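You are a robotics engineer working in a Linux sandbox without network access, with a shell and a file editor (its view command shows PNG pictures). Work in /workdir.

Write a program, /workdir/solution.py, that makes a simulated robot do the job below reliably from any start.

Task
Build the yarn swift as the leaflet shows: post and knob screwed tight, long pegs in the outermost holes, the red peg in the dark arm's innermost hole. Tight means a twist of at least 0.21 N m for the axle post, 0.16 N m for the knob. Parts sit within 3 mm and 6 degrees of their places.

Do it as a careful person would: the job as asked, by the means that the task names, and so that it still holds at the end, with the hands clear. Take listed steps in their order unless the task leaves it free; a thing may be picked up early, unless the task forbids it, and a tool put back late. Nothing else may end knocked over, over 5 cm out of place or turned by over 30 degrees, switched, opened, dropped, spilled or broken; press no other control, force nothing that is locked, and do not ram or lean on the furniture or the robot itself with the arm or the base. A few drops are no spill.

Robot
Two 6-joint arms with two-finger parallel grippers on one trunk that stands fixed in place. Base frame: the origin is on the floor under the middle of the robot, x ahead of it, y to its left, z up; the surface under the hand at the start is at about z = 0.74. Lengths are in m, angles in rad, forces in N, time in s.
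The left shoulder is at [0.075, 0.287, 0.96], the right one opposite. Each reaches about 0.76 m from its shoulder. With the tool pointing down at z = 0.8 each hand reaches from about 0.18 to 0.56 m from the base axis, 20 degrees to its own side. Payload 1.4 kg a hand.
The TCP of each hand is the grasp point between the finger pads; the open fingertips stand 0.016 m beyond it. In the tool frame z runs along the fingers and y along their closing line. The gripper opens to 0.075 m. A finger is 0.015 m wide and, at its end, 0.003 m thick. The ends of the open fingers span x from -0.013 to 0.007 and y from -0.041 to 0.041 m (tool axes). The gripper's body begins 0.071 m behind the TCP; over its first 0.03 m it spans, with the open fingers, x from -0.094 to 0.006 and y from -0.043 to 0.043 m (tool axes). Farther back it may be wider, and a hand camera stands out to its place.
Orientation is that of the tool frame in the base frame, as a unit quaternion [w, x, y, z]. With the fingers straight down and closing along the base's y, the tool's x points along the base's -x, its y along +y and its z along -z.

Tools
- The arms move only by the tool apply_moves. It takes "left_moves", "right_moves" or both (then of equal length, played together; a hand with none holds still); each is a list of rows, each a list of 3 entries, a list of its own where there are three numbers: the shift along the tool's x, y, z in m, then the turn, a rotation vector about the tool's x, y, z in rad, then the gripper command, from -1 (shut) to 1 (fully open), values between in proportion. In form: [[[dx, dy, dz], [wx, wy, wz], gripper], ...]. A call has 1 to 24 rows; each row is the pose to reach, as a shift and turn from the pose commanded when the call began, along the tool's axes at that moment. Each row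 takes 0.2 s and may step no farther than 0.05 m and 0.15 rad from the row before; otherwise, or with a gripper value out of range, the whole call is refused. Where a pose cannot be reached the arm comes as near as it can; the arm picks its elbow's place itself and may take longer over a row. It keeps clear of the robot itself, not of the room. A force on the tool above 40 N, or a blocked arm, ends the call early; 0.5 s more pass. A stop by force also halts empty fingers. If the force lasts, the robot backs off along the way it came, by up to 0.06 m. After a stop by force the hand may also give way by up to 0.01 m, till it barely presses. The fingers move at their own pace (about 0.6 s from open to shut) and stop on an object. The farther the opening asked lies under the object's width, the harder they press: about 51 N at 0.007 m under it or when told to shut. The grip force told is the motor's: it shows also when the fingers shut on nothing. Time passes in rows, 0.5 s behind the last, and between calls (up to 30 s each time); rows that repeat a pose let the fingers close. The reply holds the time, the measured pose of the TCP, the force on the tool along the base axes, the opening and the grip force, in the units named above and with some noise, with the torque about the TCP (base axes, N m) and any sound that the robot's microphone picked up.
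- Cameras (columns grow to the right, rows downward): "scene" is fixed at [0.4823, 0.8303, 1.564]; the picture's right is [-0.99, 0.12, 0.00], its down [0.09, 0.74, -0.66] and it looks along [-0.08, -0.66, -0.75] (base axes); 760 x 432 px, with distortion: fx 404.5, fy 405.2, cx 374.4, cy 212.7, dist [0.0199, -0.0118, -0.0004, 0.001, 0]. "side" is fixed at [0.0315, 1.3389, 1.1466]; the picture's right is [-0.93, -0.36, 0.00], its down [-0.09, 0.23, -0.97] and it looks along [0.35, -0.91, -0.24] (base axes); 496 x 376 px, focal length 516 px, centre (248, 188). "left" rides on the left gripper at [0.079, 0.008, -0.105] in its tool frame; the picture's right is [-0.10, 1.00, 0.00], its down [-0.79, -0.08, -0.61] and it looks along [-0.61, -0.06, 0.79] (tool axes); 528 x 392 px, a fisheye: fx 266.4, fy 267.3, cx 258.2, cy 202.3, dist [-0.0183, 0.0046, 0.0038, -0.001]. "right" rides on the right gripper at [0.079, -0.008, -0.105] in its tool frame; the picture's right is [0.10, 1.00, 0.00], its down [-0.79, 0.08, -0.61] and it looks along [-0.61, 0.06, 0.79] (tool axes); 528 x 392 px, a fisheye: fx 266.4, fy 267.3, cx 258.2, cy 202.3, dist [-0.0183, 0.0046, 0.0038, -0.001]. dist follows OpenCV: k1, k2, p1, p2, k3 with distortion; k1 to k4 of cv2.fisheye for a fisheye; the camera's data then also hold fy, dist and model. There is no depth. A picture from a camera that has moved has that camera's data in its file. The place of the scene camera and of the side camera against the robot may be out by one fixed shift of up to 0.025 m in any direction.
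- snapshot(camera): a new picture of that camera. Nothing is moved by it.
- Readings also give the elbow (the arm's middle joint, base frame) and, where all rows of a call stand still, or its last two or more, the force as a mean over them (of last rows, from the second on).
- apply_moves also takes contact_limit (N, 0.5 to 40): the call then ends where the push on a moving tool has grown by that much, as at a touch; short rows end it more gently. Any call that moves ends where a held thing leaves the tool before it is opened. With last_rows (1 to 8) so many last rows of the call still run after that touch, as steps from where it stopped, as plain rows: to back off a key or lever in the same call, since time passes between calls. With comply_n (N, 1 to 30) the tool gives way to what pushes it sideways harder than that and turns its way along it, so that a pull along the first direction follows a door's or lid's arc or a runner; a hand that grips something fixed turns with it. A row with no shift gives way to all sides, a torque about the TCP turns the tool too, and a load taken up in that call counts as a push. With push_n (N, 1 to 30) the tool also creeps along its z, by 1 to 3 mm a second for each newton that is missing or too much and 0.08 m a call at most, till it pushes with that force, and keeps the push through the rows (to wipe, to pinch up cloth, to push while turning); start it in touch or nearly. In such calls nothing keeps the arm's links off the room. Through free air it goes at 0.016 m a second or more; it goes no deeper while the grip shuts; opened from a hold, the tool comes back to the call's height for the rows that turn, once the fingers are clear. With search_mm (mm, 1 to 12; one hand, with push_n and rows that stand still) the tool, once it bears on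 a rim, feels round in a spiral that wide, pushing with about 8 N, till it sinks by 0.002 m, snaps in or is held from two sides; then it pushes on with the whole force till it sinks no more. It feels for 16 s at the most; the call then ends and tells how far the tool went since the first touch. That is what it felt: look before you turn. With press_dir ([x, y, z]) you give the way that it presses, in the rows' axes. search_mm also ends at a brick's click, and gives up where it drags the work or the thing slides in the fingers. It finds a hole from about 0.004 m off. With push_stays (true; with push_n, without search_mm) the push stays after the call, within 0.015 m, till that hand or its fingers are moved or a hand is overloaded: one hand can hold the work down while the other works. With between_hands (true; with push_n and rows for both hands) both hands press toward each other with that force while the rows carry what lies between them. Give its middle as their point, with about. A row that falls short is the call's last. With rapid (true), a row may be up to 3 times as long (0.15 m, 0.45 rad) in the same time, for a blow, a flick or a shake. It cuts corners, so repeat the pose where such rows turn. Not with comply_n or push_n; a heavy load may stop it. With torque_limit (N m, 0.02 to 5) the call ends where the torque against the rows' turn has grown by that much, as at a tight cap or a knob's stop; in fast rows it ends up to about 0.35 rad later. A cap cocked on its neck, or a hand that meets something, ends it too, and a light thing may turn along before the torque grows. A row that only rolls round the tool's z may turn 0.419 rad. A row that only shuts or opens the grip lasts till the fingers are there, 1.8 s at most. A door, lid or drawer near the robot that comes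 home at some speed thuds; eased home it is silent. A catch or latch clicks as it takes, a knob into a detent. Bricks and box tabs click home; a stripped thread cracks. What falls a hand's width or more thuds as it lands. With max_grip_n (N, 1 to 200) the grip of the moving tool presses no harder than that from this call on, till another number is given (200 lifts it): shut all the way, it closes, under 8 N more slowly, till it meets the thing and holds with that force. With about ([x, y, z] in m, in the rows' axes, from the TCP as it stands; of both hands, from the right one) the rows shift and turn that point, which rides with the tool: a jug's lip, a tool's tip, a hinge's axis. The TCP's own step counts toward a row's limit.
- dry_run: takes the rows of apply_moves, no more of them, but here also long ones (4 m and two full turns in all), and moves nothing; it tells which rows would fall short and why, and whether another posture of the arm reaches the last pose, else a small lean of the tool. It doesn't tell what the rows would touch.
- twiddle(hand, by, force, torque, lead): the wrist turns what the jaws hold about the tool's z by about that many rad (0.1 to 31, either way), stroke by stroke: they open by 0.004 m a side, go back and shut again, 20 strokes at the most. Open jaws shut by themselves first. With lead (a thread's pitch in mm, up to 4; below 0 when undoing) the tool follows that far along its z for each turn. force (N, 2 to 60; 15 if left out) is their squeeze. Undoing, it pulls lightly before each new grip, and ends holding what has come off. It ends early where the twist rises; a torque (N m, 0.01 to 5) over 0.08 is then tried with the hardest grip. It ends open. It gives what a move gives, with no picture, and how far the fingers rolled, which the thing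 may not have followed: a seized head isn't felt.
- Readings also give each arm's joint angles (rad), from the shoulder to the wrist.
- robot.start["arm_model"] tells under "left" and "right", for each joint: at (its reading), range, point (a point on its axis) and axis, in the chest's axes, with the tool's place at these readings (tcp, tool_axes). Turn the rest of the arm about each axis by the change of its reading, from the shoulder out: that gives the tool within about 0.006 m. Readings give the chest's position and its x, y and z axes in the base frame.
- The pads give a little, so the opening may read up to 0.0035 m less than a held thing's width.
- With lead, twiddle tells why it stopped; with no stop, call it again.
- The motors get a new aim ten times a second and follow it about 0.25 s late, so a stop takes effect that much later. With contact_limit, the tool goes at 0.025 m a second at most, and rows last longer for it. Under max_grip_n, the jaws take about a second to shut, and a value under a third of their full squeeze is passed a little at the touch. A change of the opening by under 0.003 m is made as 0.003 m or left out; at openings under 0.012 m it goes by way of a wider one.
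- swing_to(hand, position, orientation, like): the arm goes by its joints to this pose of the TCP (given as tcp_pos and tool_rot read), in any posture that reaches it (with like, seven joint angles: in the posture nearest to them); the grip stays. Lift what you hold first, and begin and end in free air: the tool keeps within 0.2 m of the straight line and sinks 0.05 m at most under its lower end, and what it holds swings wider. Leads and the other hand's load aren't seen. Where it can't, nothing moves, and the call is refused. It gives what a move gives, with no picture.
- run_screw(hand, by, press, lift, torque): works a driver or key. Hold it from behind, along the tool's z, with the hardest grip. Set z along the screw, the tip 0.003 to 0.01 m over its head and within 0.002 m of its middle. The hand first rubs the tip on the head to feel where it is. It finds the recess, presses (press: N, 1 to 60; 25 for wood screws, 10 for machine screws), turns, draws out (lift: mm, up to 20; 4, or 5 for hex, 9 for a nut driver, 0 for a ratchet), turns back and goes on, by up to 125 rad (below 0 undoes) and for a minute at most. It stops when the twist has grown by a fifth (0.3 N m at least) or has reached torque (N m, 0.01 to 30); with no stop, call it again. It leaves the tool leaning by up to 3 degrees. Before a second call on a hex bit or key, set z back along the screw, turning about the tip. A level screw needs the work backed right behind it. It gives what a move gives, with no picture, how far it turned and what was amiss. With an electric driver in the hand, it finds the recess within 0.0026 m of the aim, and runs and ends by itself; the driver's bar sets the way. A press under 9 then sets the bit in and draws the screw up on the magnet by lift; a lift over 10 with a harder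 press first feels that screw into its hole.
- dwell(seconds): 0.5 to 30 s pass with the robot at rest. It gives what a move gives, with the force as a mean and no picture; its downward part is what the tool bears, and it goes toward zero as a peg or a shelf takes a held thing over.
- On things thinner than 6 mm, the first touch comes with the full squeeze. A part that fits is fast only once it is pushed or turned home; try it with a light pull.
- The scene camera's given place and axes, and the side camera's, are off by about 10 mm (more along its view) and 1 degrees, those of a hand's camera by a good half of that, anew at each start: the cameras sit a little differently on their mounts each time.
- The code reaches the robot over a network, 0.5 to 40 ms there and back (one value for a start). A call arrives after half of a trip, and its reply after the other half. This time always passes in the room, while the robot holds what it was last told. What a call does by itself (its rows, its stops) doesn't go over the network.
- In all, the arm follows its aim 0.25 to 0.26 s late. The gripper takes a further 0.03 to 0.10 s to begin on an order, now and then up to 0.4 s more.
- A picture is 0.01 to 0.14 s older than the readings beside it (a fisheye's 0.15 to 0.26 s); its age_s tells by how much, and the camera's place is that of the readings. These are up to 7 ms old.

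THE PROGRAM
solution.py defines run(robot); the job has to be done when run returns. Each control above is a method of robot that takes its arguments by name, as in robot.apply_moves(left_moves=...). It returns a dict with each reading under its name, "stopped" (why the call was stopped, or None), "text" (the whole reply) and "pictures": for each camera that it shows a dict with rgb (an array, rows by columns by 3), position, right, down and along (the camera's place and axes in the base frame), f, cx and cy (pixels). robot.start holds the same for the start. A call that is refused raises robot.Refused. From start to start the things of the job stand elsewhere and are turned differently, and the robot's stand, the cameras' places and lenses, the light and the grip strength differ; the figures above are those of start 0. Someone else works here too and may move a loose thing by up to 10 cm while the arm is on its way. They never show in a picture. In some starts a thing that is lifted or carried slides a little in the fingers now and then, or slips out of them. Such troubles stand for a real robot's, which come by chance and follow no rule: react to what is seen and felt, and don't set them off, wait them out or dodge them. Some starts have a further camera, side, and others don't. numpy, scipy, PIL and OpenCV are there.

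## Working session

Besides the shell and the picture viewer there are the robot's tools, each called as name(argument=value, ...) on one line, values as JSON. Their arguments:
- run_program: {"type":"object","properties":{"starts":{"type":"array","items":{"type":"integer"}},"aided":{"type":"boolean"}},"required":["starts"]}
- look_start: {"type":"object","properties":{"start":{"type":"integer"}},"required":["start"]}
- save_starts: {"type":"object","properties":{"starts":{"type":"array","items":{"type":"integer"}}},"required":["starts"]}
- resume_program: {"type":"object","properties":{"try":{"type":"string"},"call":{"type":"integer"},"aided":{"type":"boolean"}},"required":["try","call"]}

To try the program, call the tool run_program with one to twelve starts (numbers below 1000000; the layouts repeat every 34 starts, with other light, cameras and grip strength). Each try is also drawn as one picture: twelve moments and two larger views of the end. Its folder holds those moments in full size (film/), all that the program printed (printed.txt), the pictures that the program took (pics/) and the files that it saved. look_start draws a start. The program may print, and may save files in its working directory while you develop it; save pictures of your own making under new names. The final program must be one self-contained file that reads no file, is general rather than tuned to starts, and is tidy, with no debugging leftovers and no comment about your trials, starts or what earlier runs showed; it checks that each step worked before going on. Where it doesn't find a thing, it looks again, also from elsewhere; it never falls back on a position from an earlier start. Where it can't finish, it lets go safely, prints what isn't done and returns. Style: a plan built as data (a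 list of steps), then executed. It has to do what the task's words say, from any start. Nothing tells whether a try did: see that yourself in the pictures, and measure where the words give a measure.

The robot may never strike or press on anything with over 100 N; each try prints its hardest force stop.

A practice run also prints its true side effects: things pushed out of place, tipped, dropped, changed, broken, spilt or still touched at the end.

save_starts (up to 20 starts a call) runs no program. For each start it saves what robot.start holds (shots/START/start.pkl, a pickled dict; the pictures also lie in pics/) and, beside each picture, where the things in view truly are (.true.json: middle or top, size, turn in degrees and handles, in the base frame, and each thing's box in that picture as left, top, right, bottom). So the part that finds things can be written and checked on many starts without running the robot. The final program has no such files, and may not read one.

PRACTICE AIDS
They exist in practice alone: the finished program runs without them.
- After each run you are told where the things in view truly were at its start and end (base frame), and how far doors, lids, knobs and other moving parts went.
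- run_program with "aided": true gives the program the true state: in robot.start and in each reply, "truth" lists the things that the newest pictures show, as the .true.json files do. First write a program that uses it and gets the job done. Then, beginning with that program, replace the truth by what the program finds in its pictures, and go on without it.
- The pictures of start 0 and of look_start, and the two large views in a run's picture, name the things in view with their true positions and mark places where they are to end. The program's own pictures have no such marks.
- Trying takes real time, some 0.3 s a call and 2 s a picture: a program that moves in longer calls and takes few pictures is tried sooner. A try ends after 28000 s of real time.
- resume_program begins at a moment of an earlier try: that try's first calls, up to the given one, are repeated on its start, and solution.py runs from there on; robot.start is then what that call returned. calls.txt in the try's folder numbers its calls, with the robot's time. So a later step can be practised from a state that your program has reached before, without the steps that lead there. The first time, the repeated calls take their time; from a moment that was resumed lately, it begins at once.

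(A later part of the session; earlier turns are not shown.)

```bash
cd /workdir && cat src/d_view.py src/e_world.py
```

```text
# ---------------------------------------------------------------- pictures

Match = namedtuple("Match", "colour pixels normals flows rows reach shifts strength weights outline")


def sample(image, pixels, beyond=None):
    pixels = pixels.astype(np.float32)
    border = cv2.BORDER_REPLICATE if beyond is None else cv2.BORDER_CONSTANT
    return cv2.remap(image, pixels[..., 0], pixels[..., 1], cv2.INTER_LINEAR,
                     borderMode=border, borderValue=beyond or 0)


def tones_of(image):
    red, green, blue = np.log(image + 6.0).transpose(2, 0, 1)
    return np.dstack([blue - red, green - red, (red + green + blue) / 3]).astype(np.float32)


def table_tone(picture):
    tones = tones_of(cv2.blur(picture["rgb"], (5, 5))).reshape(-1, 3)
    tones = tones[tones[:, 2] > 3.6]
    return np.median(tones[tones[:, 0] > np.percentile(tones[:, 0], 97) - 0.15], 0)


class Fingers:
    """The fingers' outline, which tells how the camera sits on the hand."""
    colour = Colour((-0.39, -0.19, -0.85), (0.16, 0.1, 0.45))

    def __init__(self, side, gap):
        self.signs = (-side, side)
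        self.outlines = [(outline + gap / 2 * Y) * [1, sign, 1]
                         for outline, sign in zip(FINGER_OUTLINES, self.signs)]

    def seen_from(self, eye):
        found = []
        for outline, sign in zip(self.outlines, self.signs):
            for start, end in zip(outline[:5], outline[1:6]):
                points = strung(start, end, EDGE_SPACING)[1:-1]
                points = points[points[:, 2] > -0.045]
                ways = unit(end - start) + 0 * points
                found.append((points, ways, sign * np.cross(eye - points, ways),
                              np.ones(len(points), bool)))
        return [np.concatenate(column) for column in zip(*found)]


class View:
    """A picture from the fisheye on a hand, with the robot's own body masked out."""

    def __init__(self, picture, arm, other_arm):
        self.arm, self.joints, self.camera = arm, arm.joints, arm.camera.pose
        self.image = cv2.GaussianBlur(picture["rgb"].astype(np.float32), (0, 0), 0.6)
        self.tones = tones_of(self.image) - arm.table_tone
        self.focal = np.array([picture["f"], picture["fy"]])
        self.centre = np.array([picture["cx"], picture["cy"]])
        self.lens = np.r_[np.asarray(picture["dist"])[3::-1], 1]
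        self.fingers = Fingers(arm.side, arm.gap)
        self.robot_balls = np.r_[other_arm.balls(), arm.balls()[-4:]]
        self.maps = {}
        self.mask_robot()

    def project(self, points):
        """Pixels of points given in the camera's frame."""
        radius = norm(points[..., :2]) + 1e-12
        angle = np.minimum(np.arctan2(radius, points[..., 2]), 1.5)
        scale = angle * np.polyval(self.lens, angle ** 2) / radius
        return points[..., :2] * scale[..., None] * self.focal + self.centre

    def mask_robot(self):
        height, width = self.image.shape[:2]
        clear = np.zeros((height, width), np.uint8)
        cv2.circle(clear, self.centre.astype(int).tolist(), 262, 1, -1)
        clear[:3] = clear[:, :3] = clear[:, -3:] = clear[-3:] = 0
        from_tool = inv(self.arm.camera.local)
        feet = []
        for outline in self.fingers.outlines:
            points = np.concatenate([np.linspace(a, b, 6) for a, b in zip(outline, outline[1:])])
            pixels = self.project(apply(from_tool, points)).round().astype(np.int32)
            cv2.fillPoly(clear, [pixels], 0)
            cv2.polylines(clear, [pixels], True, 0, 7)
            feet.append(pixels[[0, -1]])
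        (left, top), right = np.min(feet, (0, 1)), np.max(feet, (0, 1))[0]
        clear[top - 4:, left - 12:right + 12] = 0
        clear[top + 30:] = 0
        centres = apply(inv(self.arm.camera.pose), self.robot_balls[:, :3])
        sizes = self.focal[0] * 1.3 * (self.robot_balls[:, 3] + 0.006) / norm(centres)
        for pixel, size in zip(self.project(centres), sizes):
            cv2.circle(clear, pixel.astype(int).tolist(), int(size), 0, -1)
        self.clear = clear.astype(np.float32)

    def distance(self, points):
        """How far off the points are, counted the farther the more of them are masked."""
        local = apply(inv(self.camera), points)
        return norm(local).mean() / (0.01 + sample(self.clear, self.project(local)[None], 0).mean())

    def likeness(self, colour):
        if colour not in self.maps:
            away = (self.tones - np.float32(colour.mean)) / np.float32(colour.spread)
            self.maps[colour] = 1 / (1 + ((away ** 2).sum(2) / 4) ** 3)
        return self.maps[colour]

    def match(self, shape, pose, screens, spread, limit):
        """Looks for a shape's edges across their expected places.

        spread is the covariance of the pose against the camera and limit the widest search in
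        pixels. The rows of the result tell how far each edge shifts for a twist of the shape.
        """
        camera = self.arm.camera.pose
        to_camera = inv(camera) @ pose
        points, ways, outward, outline = shape.seen_from(inv(to_camera)[:3, 3])
        pixels = self.project(apply(to_camera, points))
        kept = sample(self.clear, pixels[None], 0)[0] > (-1 if shape is self.fingers else 0.9)
        for solids, to_screen in screens:
            if kept.any():
                kept[kept] = ~hidden_by(solids, apply(to_screen, camera[:3, 3]),
                                        apply(to_screen @ pose, points[kept]))
        if kept.sum() < 6:
            return None
        points, ways, outward, outline, pixels = (
            column[kept] for column in (points, ways, outward, outline, pixels))
        slopes = (self.project(apply(to_camera, points)[:, None] + 1e-5 * camera[:3, :3])
                  - pixels[:, None]) / 1e-5
        tangents, outs = (np.einsum("ij,ijk->ik", v @ pose[:3, :3].T, slopes) for v in (ways, outward))
        normals = unit(tangents[:, ::-1] * [-1, 1])
        normals *= np.where((normals * outs).sum(1) < 0, -1, 1)[:, None]
        flows = np.concatenate([slopes, np.cross((points @ pose[:3, :3].T)[..., None], slopes, axis=1)], 1)
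        rows = np.einsum("ijk,ik->ij", flows, normals)
        reach = np.minimum(limit, 1.7 + 3 * np.sqrt(np.abs((rows @ spread * rows).sum(1))))
        shifts, strength = self.edges_near(pixels, normals, reach, outline, shape.colour)
        weights = np.minimum(1, norm(tangents) * EDGE_SPACING / 3) * (outline | (reach < 4.5))
        return Match(shape.colour, pixels, normals, flows, rows, reach, shifts, strength, weights, outline)

    def inside(self, colour):
        return 0.65 * self.likeness(colour) + 0.35 * (1 - self.likeness(BLUE))

    def contrast(self, match, twists, blur):
        """For each twist, how well the outline would part the shape's colour from the rest."""
        chosen = np.flatnonzero(match.outline)[::2]
        if not len(chosen):
            return 0
        pixels = match.pixels[chosen] + np.tensordot(twists, match.flows[chosen], (1, 1))
        inside = cv2.GaussianBlur(self.inside(match.colour), (0, 0), blur)
        step = blur * match.normals[chosen]
        return 2 * (sample(inside, pixels - step) - sample(inside, pixels + step)) @ match.weights[chosen]

    def edges_near(self, pixels, normals, reach, outline, colour):
        """Signed distances along the normals to the best edge, and its strength (0: none)."""
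        half = math.ceil(2 * reach.max()) + 4
        places = np.arange(-half, half + 1) / 2
        across = pixels[:, None] + places[:, None] * normals[:, None]
        profile = sample(self.image, across)
        slope = norm(profile[:, 4:-2] - profile[:, 2:-4]) / (3 + 0.025 * norm(profile).mean(1))[:, None]
        inside = sample(self.inside(colour), across)
        leaves = 0.1 + np.maximum(0, inside[:, :-8] - inside[:, 8:])
        places, middle = places[4:-4], slope[:, 1:-1]
        peaks = (middle >= slope[:, :-2]) & (middle >= slope[:, 2:]) & (middle > 1)
        peaks &= np.abs(places) <= reach[:, None]
        score = peaks * np.sqrt(middle) * np.exp(-0.6 * (places / reach[:, None]) ** 2)
        best = (score * np.where(outline[:, None], leaves, 1)).argmax(1)
        before, at, after = (slope[np.arange(len(best)), best + i] for i in range(3))
        fine = np.clip((before - after) / np.minimum(before - 2 * at + after, -1e-6), -1, 1)
        return places[best] + fine / 4, at * peaks.any(1)


# ---------------------------------------------------------------- what is believed to be where

def spread(shift, turn):
    """Six standard deviations from those of the shift in mm and the turn in degrees."""
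    return np.r_[np.broadcast_to(shift, 3) * MM, np.broadcast_to(turn, 3) * DEG]


ANYWHERE = spread(30, 20)
ON_TABLE = spread((np.inf, np.inf, 0.1), (0.05, 0.05, np.inf))
# What all edges of a part in one picture may be off by together.
PICTURE_BIAS = np.diag(spread(0.15, 0.06) ** 2)


class Arm:
    """An arm's readings, and the errors that lie between them and its true pose."""
    # Rows: stand (shift, turn); then by joint: zero, give under torque, backlash, passing slack.
    USUAL = np.array([spread(0, (0, -0.75, 0)), np.zeros(6), DEG * np.array([0, 0.06, 0.05, 0.4, 0.7, 0]),
                      DEG * np.array([-0.11, -0.03, -0.03, 0, 0, 0]), np.zeros(6)])
    DOUBT = np.array([spread(10, 0.35), spread(6, 2.8), DEG * np.array([0, 0.03, 0.04, 0.3, 0.4, 0]),
                      spread(0.8, 0.04), spread(1.2, 0.13)])

    def __init__(self, name):
        self.name, self.side = name, SIDES[name]
        self.parent, self.state = None, self.USUAL
        self.joints, self.drift = None, np.zeros(6)
        self.gap, self.table_tone, self.camera = FULL_GAP, None, None

    def correct(self, step):
        self.state = self.state + step.reshape(5, 6)

    def stand(self):
        pivot = frame((0.06, 0.3 * self.side, 0.9))
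        return nudge(pivot, self.state[0]) @ inv(pivot)

    def true_joints(self, joints):
        _, zero, give, backlash, slack = self.state
        return joints + zero + give * gravity_torques(self.side, joints) + backlash * self.drift + slack

    def tool_at(self, joints):
        return self.stand() @ forward(self.side, self.true_joints(joints))[0]

    def joints_for(self, tools):
        """Joint readings that put the true tool at these frames, and the stretch it takes."""
        joints, stretch = backward(self.side, inv(self.stand()) @ tools)
        return 2 * joints - self.true_joints(joints), stretch

    def bearing_down(self, tools, force):
        """The poses to aim at so that the soft joints press straight down at these frames."""
        joints = self.joints_for(tools)[0]
        frames, points, ways = forward(self.side, joints)
        torques = (ways * np.cross(frames[..., None, :3, 3] - points, -force * Z)).sum(-1)
        return self.tool_at(joints + torques / JOINT_STIFFNESS)

    @property
    def pose(self):
        return self.tool_at(self.joints)

    def jacobian(self, size):
        by_joint = joint_jacobian(self.side, self.true_joints(self.joints))
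        matrix = np.zeros((6, size))
        matrix[:, self.span] = np.hstack([
            carry((0.06, 0.3 * self.side, 0.9), self.pose[:3, 3]), by_joint,
            by_joint * gravity_torques(self.side, self.joints), by_joint * self.drift, by_joint])
        return matrix

    def balls(self, joints=None, gap=None):
        """Balls that fill the hand and then the links, for one posture or many."""
        joints = self.joints if joints is None else joints
        tools, points, _ = forward(self.side, self.true_joints(joints))
        hand = hand_balls(self.gap if gap is None else gap)
        centres = np.concatenate([apply(tools, hand[:, :3]), along_links(points, LINK_BALLS)], -2)
        radii = np.r_[hand[:, 3], [radius for _, _, radius in LINK_BALLS]]
        return np.concatenate([apply(self.stand(), centres), 0 * centres[..., :1] + radii[:, None]], -1)


class Body:
    """A part or a camera. Its state is its pose in its parent: an arm, a part or the room."""

    def __init__(self, name, shape=None, parent=None, local=None):
        self.name, self.shape, self.parent, self.state = name, shape, parent, local

    @property
    def local(self):
        return self.state

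    @property
    def pose(self):
        return self.parent.pose @ self.state if self.parent else self.state

    @property
    def root(self):
        return self.parent.root if isinstance(self.parent, Body) and self.parent.shape else self

    def correct(self, step):
        if self.state is not None:
            self.state = nudge(self.state, step)

    def jacobian(self, size):
        matrix = np.zeros((6, size))
        matrix[:, self.span] = np.eye(6)
        if self.parent is None:
            return matrix
        outer = self.parent.pose
        return both(outer) @ matrix + carry(outer[:3, 3], apply(outer, self.state[:3, 3])) @ self.parent.jacobian(size)


class World:
    """A Kalman filter over both arms, their cameras and all parts."""

    def __init__(self, shapes):
        self.arms = {name: Arm(name) for name in SIDES}
        self.parts = {name: Body(name, shape) for name, shape in shapes.items()}
        self.members, self.cov, self.random = [], np.zeros((0, 0)), np.random.default_rng(0)
        for arm in self.arms.values():
            arm.camera = Body("camera", parent=arm, local=MOUNTS[arm.side])
            self.enrol(arm, Arm.DOUBT.ravel())
            self.enrol(arm.camera, spread((4, 4, 5.5), 0.4))
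        for part in self.parts.values():
            self.enrol(part, ANYWHERE)

    def enrol(self, member, doubt):
        member.span = slice(len(self.cov), len(self.cov) + len(doubt))
        self.members.append(member)
        self.cov = linalg.block_diag(self.cov, np.diag(doubt ** 2))

    def known(self):
        return [part for part in self.parts.values() if part.root.state is not None]

    def other(self, arm):
        return next(other for other in self.arms.values() if other is not arm)

    def held_by(self, arm):
        return next((part for part in self.parts.values() if part.parent is arm), None)

    def remember(self):
        return self.cov.copy(), [(member.parent, member.state) for member in self.members]

    def recall(self, memory):
        self.cov = memory[0].copy()
        for member, (parent, state) in zip(self.members, memory[1]):
            member.parent, member.state = parent, state

    def correct(self, step):
        for member in self.members:
            member.correct(step[member.span])

    def move_arm(self, arm, joints):
        """Takes new joint readings; the slack seen at the old ones fades with the way gone."""
        change = joints - (joints if arm.joints is None else arm.joints)
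        arm.joints, arm.drift = joints, np.clip(arm.drift + change / 0.003, -1, 1)
        kept = np.exp(-np.abs(change) / 0.15 - norm(change) / 1.5 - 0.01)
        slack = np.arange(arm.span.stop - 6, arm.span.stop)
        arm.state = arm.state * np.r_[np.ones((4, 6)), [kept]]
        self.cov[slack] *= kept[:, None]
        self.cov[:, slack] *= kept
        self.cov[slack, slack] += Arm.DOUBT[4] ** 2 * (1 - kept ** 2)

    def revisit(self, view):
        """Takes an arm back, in thought, to where a picture was taken."""
        if view.arm.joints is not view.joints:
            self.move_arm(view.arm, view.joints)

    def forget(self, part):
        part.parent = part.state = None

    def put(self, part, parent, local, doubt):
        """Forgets what was known of a part and starts from a new guess."""
        part.parent, part.state = parent, local
        self.cov[part.span] = self.cov[:, part.span] = 0
        self.loosen(part, doubt)

    def loosen(self, part, doubt):
        self.cov[part.span, part.span] += np.diag(doubt ** 2)

    def attach(self, part, parent):
        """Lets a part ride on another parent from where it is now."""
        size, pose = len(self.cov), part.pose
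        change, rows = np.eye(size), part.jacobian(size)
        if parent is not None:
            rows = both(parent.pose).T @ (rows - carry(parent.pose[:3, 3], pose[:3, 3]) @ parent.jacobian(size))
            pose = inv(parent.pose) @ pose
        change[part.span] = rows
        part.parent, part.state, self.cov = parent, pose, change @ self.cov @ change.T

    def pin(self, part, local, doubt):
        """Takes it as measured that a part has this pose in its parent, where doubt is finite."""
        used = np.isfinite(doubt)
        index = np.arange(part.span.start, part.span.stop)[used]
        gain = self.cov[:, index] @ np.linalg.inv(self.cov[np.ix_(index, index)] + np.diag(doubt[used] ** 2))
        self.correct(gain @ offset(part.local, local)[used])
        self.cov = self.cov - gain @ self.cov[index]

    def against(self, part, other):
        """Jacobian of a part's twist against another member, in the room's axes."""
        size = len(self.cov)
        return part.jacobian(size) - carry(other.pose[:3, 3], part.pose[:3, 3]) @ other.jacobian(size)

    def matches(self, view, targets, limit):
        screens = [([SHELF], frame())] + [(part.shape.solids, inv(part.pose)) for part in self.known()]
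        found = {}
        for target in targets:
            link = self.against(target, view.arm.camera)
            shape, hiding = (view.fingers, []) if target is view.arm else (target.shape, screens)
            match = view.match(shape, target.pose, hiding, link @ self.cov @ link.T, limit)
            if match:
                found[target] = match, link
        return found

    def rough_fit(self, view, found):
        """Searches at random for the best step in those ways in which the doubt spans pixels."""
        links = np.vstack([link for _, link in found.values()])
        values, vectors = np.linalg.eigh(links @ self.cov @ links.T)
        steps = self.cov @ links.T @ vectors[:, values > 1e-10] / np.sqrt(values[values > 1e-10])
        effects = [match.rows @ link @ steps / math.sqrt(len(match.rows)) for match, link in found.values()]
        _, sizes, ways = np.linalg.svd(np.vstack(effects), full_matrices=False)
        steps = steps @ ways[sizes > min(1.0, sizes[0] / 2)][:10].T
        mean, scatter = np.zeros(steps.shape[1]), 1.5 * np.eye(steps.shape[1])
        for blur in (6, 4, 3, 2):
            draws = self.random.multivariate_normal(mean, scatter, 1200)
            scores = sum(view.contrast(match, draws @ (link @ steps).T, blur) for match, link in found.values())
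            best = draws[np.argsort(0.25 * (draws ** 2).sum(1) - scores)[:25]]
            mean, scatter = best[:10].mean(0), np.cov(best.T) + 0.02 * scatter
        return steps @ mean

    def fit(self, view, targets):
        """Corrects the belief by the targets' edges, searching ever closer to them."""
        total, limit, final = np.zeros(len(self.cov)), 7.0, None
        found = self.matches(view, targets, 10.0)
        if any(np.median(match.reach) > 7 for match, _ in found.values()):
            total = self.rough_fit(view, found)
            self.correct(total)
        while found := self.matches(view, targets, limit):
            links = np.vstack([link for _, link in found.values()])
            shared, start = self.cov @ links.T, total
            for _ in range(3):
                terms = [self.weigh(match, link @ (total - start)) for match, link in found.values()]
                weight = linalg.block_diag(*[term[0] for term in terms])
                blend = np.linalg.inv(np.eye(len(links)) + weight @ links @ shared)
                total = shared @ blend @ (np.concatenate([term[1] for term in terms]) + weight @ links @ total)
            self.correct(total - start)
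            final = shared @ blend @ weight @ shared.T
            if limit <= 2:
                break
            limit = max(2.0, 0.7 * max(match.reach.max() for match, _ in found.values()))
        if final is not None:
            self.cov = self.cov - (final + final.T) / 2
        view.camera = view.arm.camera.pose

    @staticmethod
    def weigh(match, twist):
        """Information in a match about the twist, and its pull, with outliers toned down."""
        misses = match.shifts - match.rows @ twist
        scale = np.maximum(0.8, match.reach / 2.5)
        weights = match.weights * (match.strength > 0) / (1 + (misses / scale) ** 2) ** 2 / scale ** 2
        information = match.rows.T @ (match.rows * weights[:, None])
        soften = np.linalg.inv(np.eye(6) + information @ PICTURE_BIAS)
        return soften @ information, soften @ match.rows.T @ (weights * misses)

    def support(self, view, targets):
        """For the targets in view: the share of their outline that is there, and its length."""
        shares = {}
        for target, (match, _) in self.matches(view, targets, 2.0).items():
            hit = (match.strength > 0) & (np.abs(match.shifts) < 1.2)
            ways = unit(match.rows[:, :3]) * np.sqrt(match.weights * match.outline)[:, None]
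            weakest = linalg.eigvalsh(ways[hit].T @ ways[hit] + 1.5 * np.eye(3), ways.T @ ways + 1.5 * np.eye(3))[0]
            length = (ways ** 2).sum()
            shares[target] = min((ways[hit] ** 2).sum() / (length + 1e-9), 1.3 * weakest), length
        return shares
```

```bash
cd /workdir && cat src/f_find.py src/g_space.py src/h_rig.py
```

```text
# ---------------------------------------------------------------- finding parts on the table

CELL = 5 * MM
GRID = np.stack(np.meshgrid(np.arange(0, 1, CELL), np.arange(-0.8, 1, CELL), [TABLE], indexing="ij"), -1)[:, :, 0]
LOOKALIKES = {BASE: [FOOT, HOLDER], FOOT: [BASE, HOLDER]}
LONG_PEGS = [f"long peg {number}" for number in (1, 2, 3, 4)]
IN_HOLDER = {name: frame((0.055 * (slot - 2), 0, 0.005)) for slot, name in enumerate(["red peg"] + LONG_PEGS)}
SHAPES = {"holder": HOLDER, "light arm": LIGHT_ARM, "dark arm": DARK_ARM, "base": BASE, "foot": FOOT,
          "knob": KNOB, "washer 1": WASHER, "washer 2": WASHER, "post": POST, "red peg": RED_PEG,
          **dict.fromkeys(LONG_PEGS, LONG_PEG)}
HALF_TURN = frame(axes=spins(2, PI))


def from_above(view, height, *images):
    """What the images show at each cell of the grid, taken at some height over the table."""
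    pixels = view.project(apply(inv(view.camera), GRID + height * Z))
    return [sample(image * view.clear, pixels, 0) for image in images]


def colour_at(view, colour, points):
    return sample(view.likeness(colour) * view.clear, view.project(apply(inv(view.camera), points))[None], 0)[0]


def coverage(view, part, colour):
    """The share of a part's spots in view that show a colour, and the share that is in view."""
    spots = apply(inv(view.camera) @ part.pose, part.shape.balls[:, :3])
    pixels, sizes = view.project(spots)[None], part.shape.balls[:, 3]
    weights = sample(view.clear, pixels, 0)[0] * (sizes == sizes.max())
    return (sample(view.likeness(colour), pixels)[0] @ weights / (weights.sum() + 0.5),
            weights.sum() / (sizes == sizes.max()).sum())


def guesses(views, shape, stance, count):
    """Poses at which a stance's footprint is filled with the shape's colour and ringed by table."""
    sums = 1e-3
    for view in views:
        layers = np.array([from_above(view, height, view.likeness(shape.colour), view.likeness(BLUE), 1)
                           for height in stance.heights])
        clear = layers[:, 2].min(0)
        sums += np.array([layers[:, 0].min(0), layers[:, 1].max(0) * clear, clear]) / norm(GRID - view.camera[:3, 3]) ** 3
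    filled, free = (sums[:2] / (sums[2] + 0.1)).astype(np.float32)
    half = math.ceil(max(stance.length, stance.width) / 2 / CELL) + 4
    cells = np.stack(np.meshgrid(*[np.arange(-half, half + 1) * CELL] * 2, [0], indexing="ij"), -1)[:, :, 0]
    solid = np.r_[0, 0, 0, (stance.length or stance.width) / 2, stance.width / 2, 1,
                  0 if stance.length else stance.width / 2]
    yaws = np.arange(0, PI, min(0.26, 0.028 / stance.length)) if stance.length else [0.0]
    scores = []
    for yaw in yaws:
        depth = distance_to(cells @ spins(2, yaw), solid) / CELL
        inside, ring = np.clip(-depth, 0, 1), np.clip(depth, 0, 1) * (depth < 2.6)
        inside, ring = inside / inside.sum(), ring / ring.sum()
        scores.append(cv2.filter2D(filled, -1, inside - ring) + cv2.filter2D(free, -1, 0.6 * ring - 1.5 * inside))
    best, found = np.max(scores, 0), []
    while len(found) < count and best.max() > 0.3:
        cell = np.unravel_index(best.argmax(), best.shape)
        yaw = yaws[np.argmax([score[cell] for score in scores])]
        found.append(frame(GRID[cell], spins(2, yaw)))
        best[distance_to((GRID - GRID[cell]) @ spins(2, yaw), solid) < 0.012] = 0
    return found


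def overlap(shape, pose, other):
    """How deep a shape lies in a part; below zero if they are apart."""
    centres = apply(inv(other.pose) @ pose, shape.balls[:, :3])
    return max((shape.balls[:, 3] - distance_to(centres, solid)).max() for solid in other.shape.solids)


def lay(world, part, stance):
    """Takes it as known that a part rests on the table in this stance."""
    footprint = part.pose @ inv(stance.pose)
    world.attach(part, None)
    world.pin(part, frame((*footprint[:2, 3], TABLE), spins(2, heading(footprint))) @ stance.pose, ON_TABLE)


def evidence(world, view, part):
    """Edges and colours that speak for a part's shape and pose, less those that are missing."""
    total = -3 * colour_at(view, BLUE, apply(part.pose, part.shape.balls[:, :3])).sum()
    for match, _ in world.matches(view, [part], 2.0).values():
        total += match.weights @ (np.minimum(1, match.strength / 2.5) * (np.abs(match.shifts) < 1.2) - 0.5)
    return total


def fill_holder(world, views):
    """Puts the pegs in the holder, the red one at the end where red is seen."""
    holder, points = world.parts["holder"], apply(IN_HOLDER["red peg"], RED_PEG.balls[2:, :3])
    red = [max(colour_at(view, RED, apply(pose, points)).mean() for view in views)
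           for pose in (holder.pose, holder.pose @ HALF_TURN)]
    if red[1] > red[0]:
        holder.state = holder.state @ HALF_TURN
    for name, seat in IN_HOLDER.items():
        if world.parts[name].state is None:
            world.put(world.parts[name], holder, seat, spread((0.3, 0.3, 0.1), (0.4, 0.4, 0)))
    return max(red) > 0.5


def hole_contrast(views, pose):
    """How much darker than the wood beside it the dark arm's inner hole shows."""
    points = apply(pose, [(INNER_HOLE + x, 0, DARK_ARM.height) for x in (-0.013, 0, 0.013)])
    total, weights = 0, 1e-3
    for view in views:
        pixels = view.project(apply(inv(view.camera), points))[None]
        before, hole, after = sample(view.tones, pixels)[0]
        weight = sample(view.clear, pixels, 0).min() / norm(points[1] - view.camera[:3, 3]) ** 3
        total += weight * min(norm(hole - before), norm(hole - after))
        weights += weight
    return total / weights


def try_guess(world, views, part, stance, footprint):
    """Fits a part from a guess. Tells whether the pictures bear it out, and how well."""
    others = [other for other in world.known() if other.root is not part]
    world.revisit(views[0])
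    camera = views[0].arm.camera
    world.put(part, camera, inv(camera.pose) @ footprint @ stance.pose, spread(9, 8))
    lay(world, part, stance)
    for view in views:
        world.revisit(view)
        world.fit(view, [part])
    filled = part.name != "holder" or world.parts["red peg"].state is not None or fill_holder(world, views)
    shares, merit, coloured = [(0, 1e-6)], 0, 0
    for view in views:
        world.revisit(view)
        world.fit(view, [part])
        shares += world.support(view, [part]).values()
        merit += evidence(world, view, part)
        coloured = max(coloured, coverage(view, part, part.shape.colour)[0])
    share, length = np.transpose(shares)
    borne_out = share @ length > 0.58 * length.sum() and length.max() > (12 if part.shape.round else 55)
    alone = all(overlap(part.shape, part.pose, other) < 3 * MM for other in others)
    return filled and borne_out and coloured > 0.45 and alone, merit


def find(world, views, part):
    """Looks anywhere on the table for a part whose place isn't known."""
    shape, before = part.shape, world.remember()
    for stance in shape.stances[::-1]:
        for footprint in guesses(views, shape, stance, 6):
            if any(overlap(shape, footprint @ stance.pose, other) > 0.01 for other in world.known()):
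                continue
            spots = apply(footprint @ stance.pose, shape.balls[:, :3])
            nearest = sorted(views, key=lambda view: view.distance(spots))[:3]
            rivals = [(shape, footprint)] + [(other, footprint) for other in LOOKALIKES.get(shape, [])]
            if shape.round and stance.length:
                rivals.append((shape, footprint @ HALF_TURN))
            results = []
            for part.shape, guess in rivals:
                fits, merit = try_guess(world, nearest, part, stance, guess)
                results.append((merit, fits and part.shape is shape, world.remember()))
                world.recall(before)
            part.shape = shape
            _, fits, memory = max(results, key=lambda result: result[0])
            if fits:
                world.recall(memory)
                if shape is DARK_ARM and hole_contrast(views, part.pose @ HALF_TURN) > hole_contrast(views, part.pose):
                    part.state = part.state @ HALF_TURN
                return True
    return False


# ---------------------------------------------------------------- free space and paths

FINGERS = 2 * len(FINGER_BALLS)
TRANSIT_MARGIN = 0.025
# The robot keeps its hands, as it reads them, this far from its shelf.
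SHELF_GUARD = 0.016
# How far the hand goes for a radian of each joint, roughly.
JOINT_REACH = np.array([0.5, 0.5, 0.4, 0.25, 0.25, 0.2])


class Room:
    """Where the table's top was seen. What lies beyond it counts as wall or leaflet."""

    def __init__(self):
        self.table = np.zeros(GRID.shape[:2], bool)
        self.map_edges()

    def add(self, view):
        blue, = from_above(view, 0, view.likeness(BLUE))
        self.table |= ndimage.binary_opening(blue > 0.5, iterations=2)

    def map_edges(self, parts=()):
        table = self.table.copy()
        for part in parts:
            for solid in part.shape.solids:
                table |= distance_to(apply(inv(part.pose), GRID + 0.008 * Z), solid) < 0.012
        table = ndimage.binary_fill_holes(ndimage.binary_closing(table, iterations=4))
        x, y = GRID[..., 0], GRID[..., 1]
        near = (x < 0.5) & (y > -0.38) & (y < 0.58) | (x < 0.32) & (y > -0.42) & (y < 0.7)
        self.inland, self.roomy = (CELL * ndimage.distance_transform_edt(area) for area in (table, table | near))

    @staticmethod
    def read(distances, points):
        cells = ((points[..., :2] - GRID[0, 0, :2]) / CELL).round().astype(int)
        cells = np.clip(cells, 0, np.subtract(distances.shape, 1))
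        return distances[cells[..., 0], cells[..., 1]]


class Space:
    """All that an arm and its load have to keep clear of."""

    def __init__(self, room, parts, postures=()):
        self.room, self.things = room, [(part.shape, part.pose) for part in parts]
        self.arm_balls = {arm.side: arm.balls(joints) for arm, joints in postures}

    def around(self, balls, enough=0.06):
        """Distance of each ball from the parts, the robot's shelf and the room."""
        centres, radii = balls[..., :3], balls[..., 3]
        distance = np.minimum(distance_to(centres, SHELF), self.room.read(self.room.roomy, centres))
        for shape, pose in self.things:
            local = apply(inv(pose), centres)
            near = distance_to(local, shape.bounds) < np.minimum(distance, radii + enough)
            for solid in shape.solids if near.any() else ():
                distance[near] = np.minimum(distance[near], distance_to(local[near], solid))
        return np.minimum(distance - radii, enough)

    def clearance(self, arm, joints, gap=None, load=None, grazing=0.0):
        """Least distance to anything, for each posture. The fingers may graze the table."""
        balls = arm.balls(joints, gap)
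        moving, own, hand = balls[:, :-4], balls[:, -4:], balls[:, :-len(LINK_BALLS)]
        if load:
            held = apply(arm.tool_at(joints) @ load.local, load.shape.balls[:, :3])
            held = np.concatenate([held, 0 * held[..., :1] + load.shape.balls[:, 3:]], -1)
            moving, hand = np.concatenate([moving, held], 1), np.concatenate([hand, held], 1)
        height = moving[..., 2] - moving[..., 3] - TABLE
        height[:, :FINGERS] += grazing * (height[:, :FINGERS] > -1.5 * MM)
        least = [np.minimum(self.around(moving), height).min(1), apart(hand, own)]
        as_read = apply(forward(arm.side, joints)[0], hand_balls(arm.gap if gap is None else gap)[:, :3])
        least.append((distance_to(as_read, SHELF) - balls[:, :as_read.shape[1], 3]).min(1) - SHELF_GUARD)
        least.append(apart(moving, self.arm_balls[-arm.side][None]) - 0.012)
        return np.min(least, 0)


def apart(balls, others):
    here, there = balls[..., :3], others[..., :3]
    squares = (here ** 2).sum(2)[..., None] + (there ** 2).sum(2)[:, None] - 2 * here @ there.swapaxes(1, 2)
    return (np.sqrt(np.abs(squares)) - balls[:, :, None, 3] - others[:, None, :, 3]).min((1, 2))


def freedom(joints, stretch):
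    """The angle that is left to the nearest joint limit or to the straight elbow."""
    limits = np.minimum(joints - LOWEST, HIGHEST - joints).min(-1)
    elbow = np.where(stretch < 1, np.arccos(np.clip(stretch, -1, 1)) / 3, -1)
    return np.minimum(np.minimum(limits, elbow), 2.5 - joints[..., 2])


def through(postures, spacing=0.012):
    legs = [np.linspace(a, b, 2 + int(norm((b - a) * JOINT_REACH) / spacing))[1:]
            for a, b in zip(postures, postures[1:])]
    return np.concatenate([postures[:1]] + legs)


def find_path(space, arm, goal, load, random):
    """Postures from the present one to the goal: straight, over the top, or by a detour."""
    ends = np.array([arm.joints, goal])
    at_ends = space.clearance(arm, ends, load=load) - 2 * MM

    def raised(heights):
        joints = arm.joints_for(shifted(arm.tool_at(ends), np.outer(heights, Z)))[0]
        return np.clip(joints, LOWEST + [0.03, 0.03, 0.5, 0.03, 0.03, 0.03], HIGHEST - 0.03)

    def routes():
        yield ends
        for height in (0.03, 0.06, 0.1, 0.14):
            yield np.insert(ends, 1, raised([height, height]), 0)
        for attempt in range(150):
            tops = raised(random.uniform(0, 0.16, 2))
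            middle = tops[0] + random.uniform(0, 1, 6) * (tops[1] - tops[0])
            middle += random.normal(0, 0.1 + attempt / 300, 6) * [1, 0.7, 0.7, 0.3, 0.2, 2]
            yield np.array([ends[0], tops[0], np.clip(middle, LOWEST + 0.03, HIGHEST - 0.03), tops[1], ends[1]])

    best = (-np.inf, None)
    for route in routes():
        path = through(route)
        gone = np.r_[0, np.cumsum(norm(np.diff(path, axis=0) * JOINT_REACH))]
        margin = np.minimum(at_ends[0] + 0.15 * gone, at_ends[1] + 0.15 * (gone[-1] - gone))
        margin = np.minimum(margin, TRANSIT_MARGIN)
        spare = (space.clearance(arm, path[::3], load=load) - margin[::3]).min()
        if spare > best[0] and path[:, 2].max() < max(2.5, ends[:, 2].max() + 0.01):
            clearance = space.clearance(arm, path, load=load)
            spare = (clearance - margin).min()
            if spare >= 0:
                return path
            if spare > best[0] and clearance.min() > min(0.008, at_ends.min()):
                best = spare, path
    if best[1] is None:
        raise Trouble(f"no free way for the {arm.name} arm")
    return best[1]


# ---------------------------------------------------------------- talking to the robot

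ROWS_PER_CALL = 24


class Rig:
    """Moves the arms in terms of their true poses and keeps the belief up with the readings."""

    def __init__(self, robot):
        self.robot, self.world, self.room = robot, World(SHAPES), Room()
        self.arms, self.parts = list(self.world.arms.values()), self.world.parts
        self.aims, self.openings, self.shut = {}, dict.fromkeys(self.arms, FULL_GAP), set()
        self.take(robot.start)
        for arm in self.arms:
            self.resync(arm)

    def take(self, reply):
        self.reply = reply
        for arm in self.arms:
            joints = np.delete(self.reading(arm, "joint angles"), 2)
            # The position of the TCP is read more finely than the joints are.
            slopes = joint_jacobian(arm.side, joints)[:3]
            miss = self.reading(arm, "tcp_pos") - forward(arm.side, joints)[0][:3, 3]
            joints += slopes.T @ np.linalg.solve(slopes @ slopes.T + 0.04 * np.eye(3), miss)
            self.world.move_arm(arm, joints)
            arm.gap = float(self.reading(arm, "finger_gap"))

    def reading(self, arm, name):
        return np.array(self.reply[f"{arm.name}_{name}"])

    def call(self, control, **arguments):
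        try:
            self.take(getattr(self.robot, control)(**arguments))
        except self.robot.Refused as refusal:
            raise Trouble(f"{control} was refused: {refusal}") from refusal
        return self.reply

    def picture(self, arm):
        picture = self.robot.snapshot(camera=arm.name)["pictures"][arm.name]
        return View(picture, arm, self.world.other(arm))

    def resync(self, arm):
        self.aims[arm] = forward(arm.side, arm.joints)[0]

    def send(self, arm, aims, **options):
        """Plays frames, given as the tool is read, as rows. Tells whether all were played."""
        for first in range(0, len(aims), ROWS_PER_CALL):
            batch = aims[first:first + ROWS_PER_CALL]
            steps = inv(self.aims[arm]) @ batch
            grip = -1 if arm in self.shut else 2 * self.openings[arm] / FULL_GAP - 1
            rows = [[step[:3, 3].tolist(), rotvec(step).tolist(), grip] for step in steps]
            reply = self.call("apply_moves", **{f"{arm.name}_moves": rows}, **options)
            self.aims[arm] = batch[-1]
            if reply["stopped"] or "out of reach" in reply["text"]:
                self.resync(arm)
                return False
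        return True

    def follow(self, arm, path, speed=1.0):
        """Goes along postures, easing in and out."""
        tools = forward(arm.side, path)[0]
        steps = inv(tools[:-1]) @ tools[1:]
        rows = np.r_[0, np.cumsum(np.maximum(norm(steps[:, :3, 3]) / 0.04, norm(rotvec(steps)) / 0.12) + 1e-9)]
        count = math.ceil(rows[-1] / speed) + 2
        pace = np.minimum(np.minimum(np.arange(count) + 1, np.arange(count)[::-1] + 1), 3).cumsum()
        places = np.r_[pace, pace[-1]] / pace[-1] * rows[-1]
        joints = np.stack([np.interp(places, rows, column) for column in path.T], -1)
        if not self.send(arm, forward(arm.side, joints)[0]):
            raise Trouble(f"the {arm.name} arm was stopped on its way")
        lag = offset(self.aims[arm], forward(arm.side, arm.joints)[0])
        if norm(lag[:3]) > 0.012 or norm(lag[3:]) > 2.5 * DEG:
            self.resync(arm)

    def obstacles(self, without=None):
        return [part for part in self.world.known() if part.root.parent is None and part is not without]

    def go_to(self, arm, joints):
        """Takes a free path to a posture."""
        load = self.world.held_by(arm)
        space = Space(self.room, self.obstacles(), [(arm, arm.joints) for arm in self.arms])
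        path = find_path(space, arm, joints, load, self.world.random)
        self.follow(arm, path, 0.6 if load else 1.0)

    def go(self, arm, tool):
        self.go_to(arm, np.clip(arm.joints_for(tool)[0], LOWEST + 0.01, HIGHEST - 0.01))

    def aimed(self, arm):
        """The true pose that the present command stands for."""
        return arm.tool_at(backward(arm.side, self.aims[arm])[0])

    def trace(self, arm, tools, **options):
        """Plays true poses as rows."""
        return self.send(arm, forward(arm.side, arm.joints_for(np.asarray(tools))[0])[0], **options)

    def slide(self, arm, *tools, pace=0.012):
        """Goes in straight lines from pose to pose."""
        rows = [self.aimed(arm)]
        for tool in tools:
            start, twist = rows[-1], offset(rows[-1], tool)
            count = math.ceil(max(norm(twist[:3]) / pace, norm(twist[3:]) / 0.08, 1))
            rows += [nudge(start, twist * share) for share in np.linspace(0, 1, count + 1)[1:]] + [tool]
        if not self.trace(arm, rows[1:]):
            raise Trouble(f"the {arm.name} arm was stopped on its way")

    def shut_hand(self, arm):
        self.shut.add(arm)
        self.send(arm, np.array([self.aims[arm]] * 3))

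    def open_hand(self, arm, opening=None):
        self.shut.discard(arm)
        self.openings[arm] = opening or self.openings[arm]
        self.send(arm, np.array([self.aims[arm]] * 3))

    def grips(self, arm, part):
        return abs(arm.gap - part.shape.width + 0.001) < 0.005

    def lift(self, arm, height, pace=0.012):
        self.slide(arm, shifted(arm.pose, height * Z), pace=pace)


class Descent:
    """Lowers a hand step by step, learning how far it comes to rest from its command."""

    def __init__(self, rig, arm):
        self.rig, self.arm, self.lag, self.steps = rig, arm, np.zeros(6), 0

    def to(self, tool, lift=0.0, pace=0.002):
        """Comes down on a pose, after first rising over it if a lift is given."""
        aim = nudge(tool, -self.lag)
        self.rig.slide(self.arm, *[shifted(aim, lift * Z)] * (lift > 0), aim, pace=pace)
        return offset(tool, self.arm.pose)

    def learn(self, miss):
        self.steps += 1
        self.lag += np.clip(miss, -spread(10, 2), spread(10, 2)) / min(self.steps, 3)

    def through_air(self, tool, pace=0.004):
        self.learn(self.to(tool, pace=pace))
```

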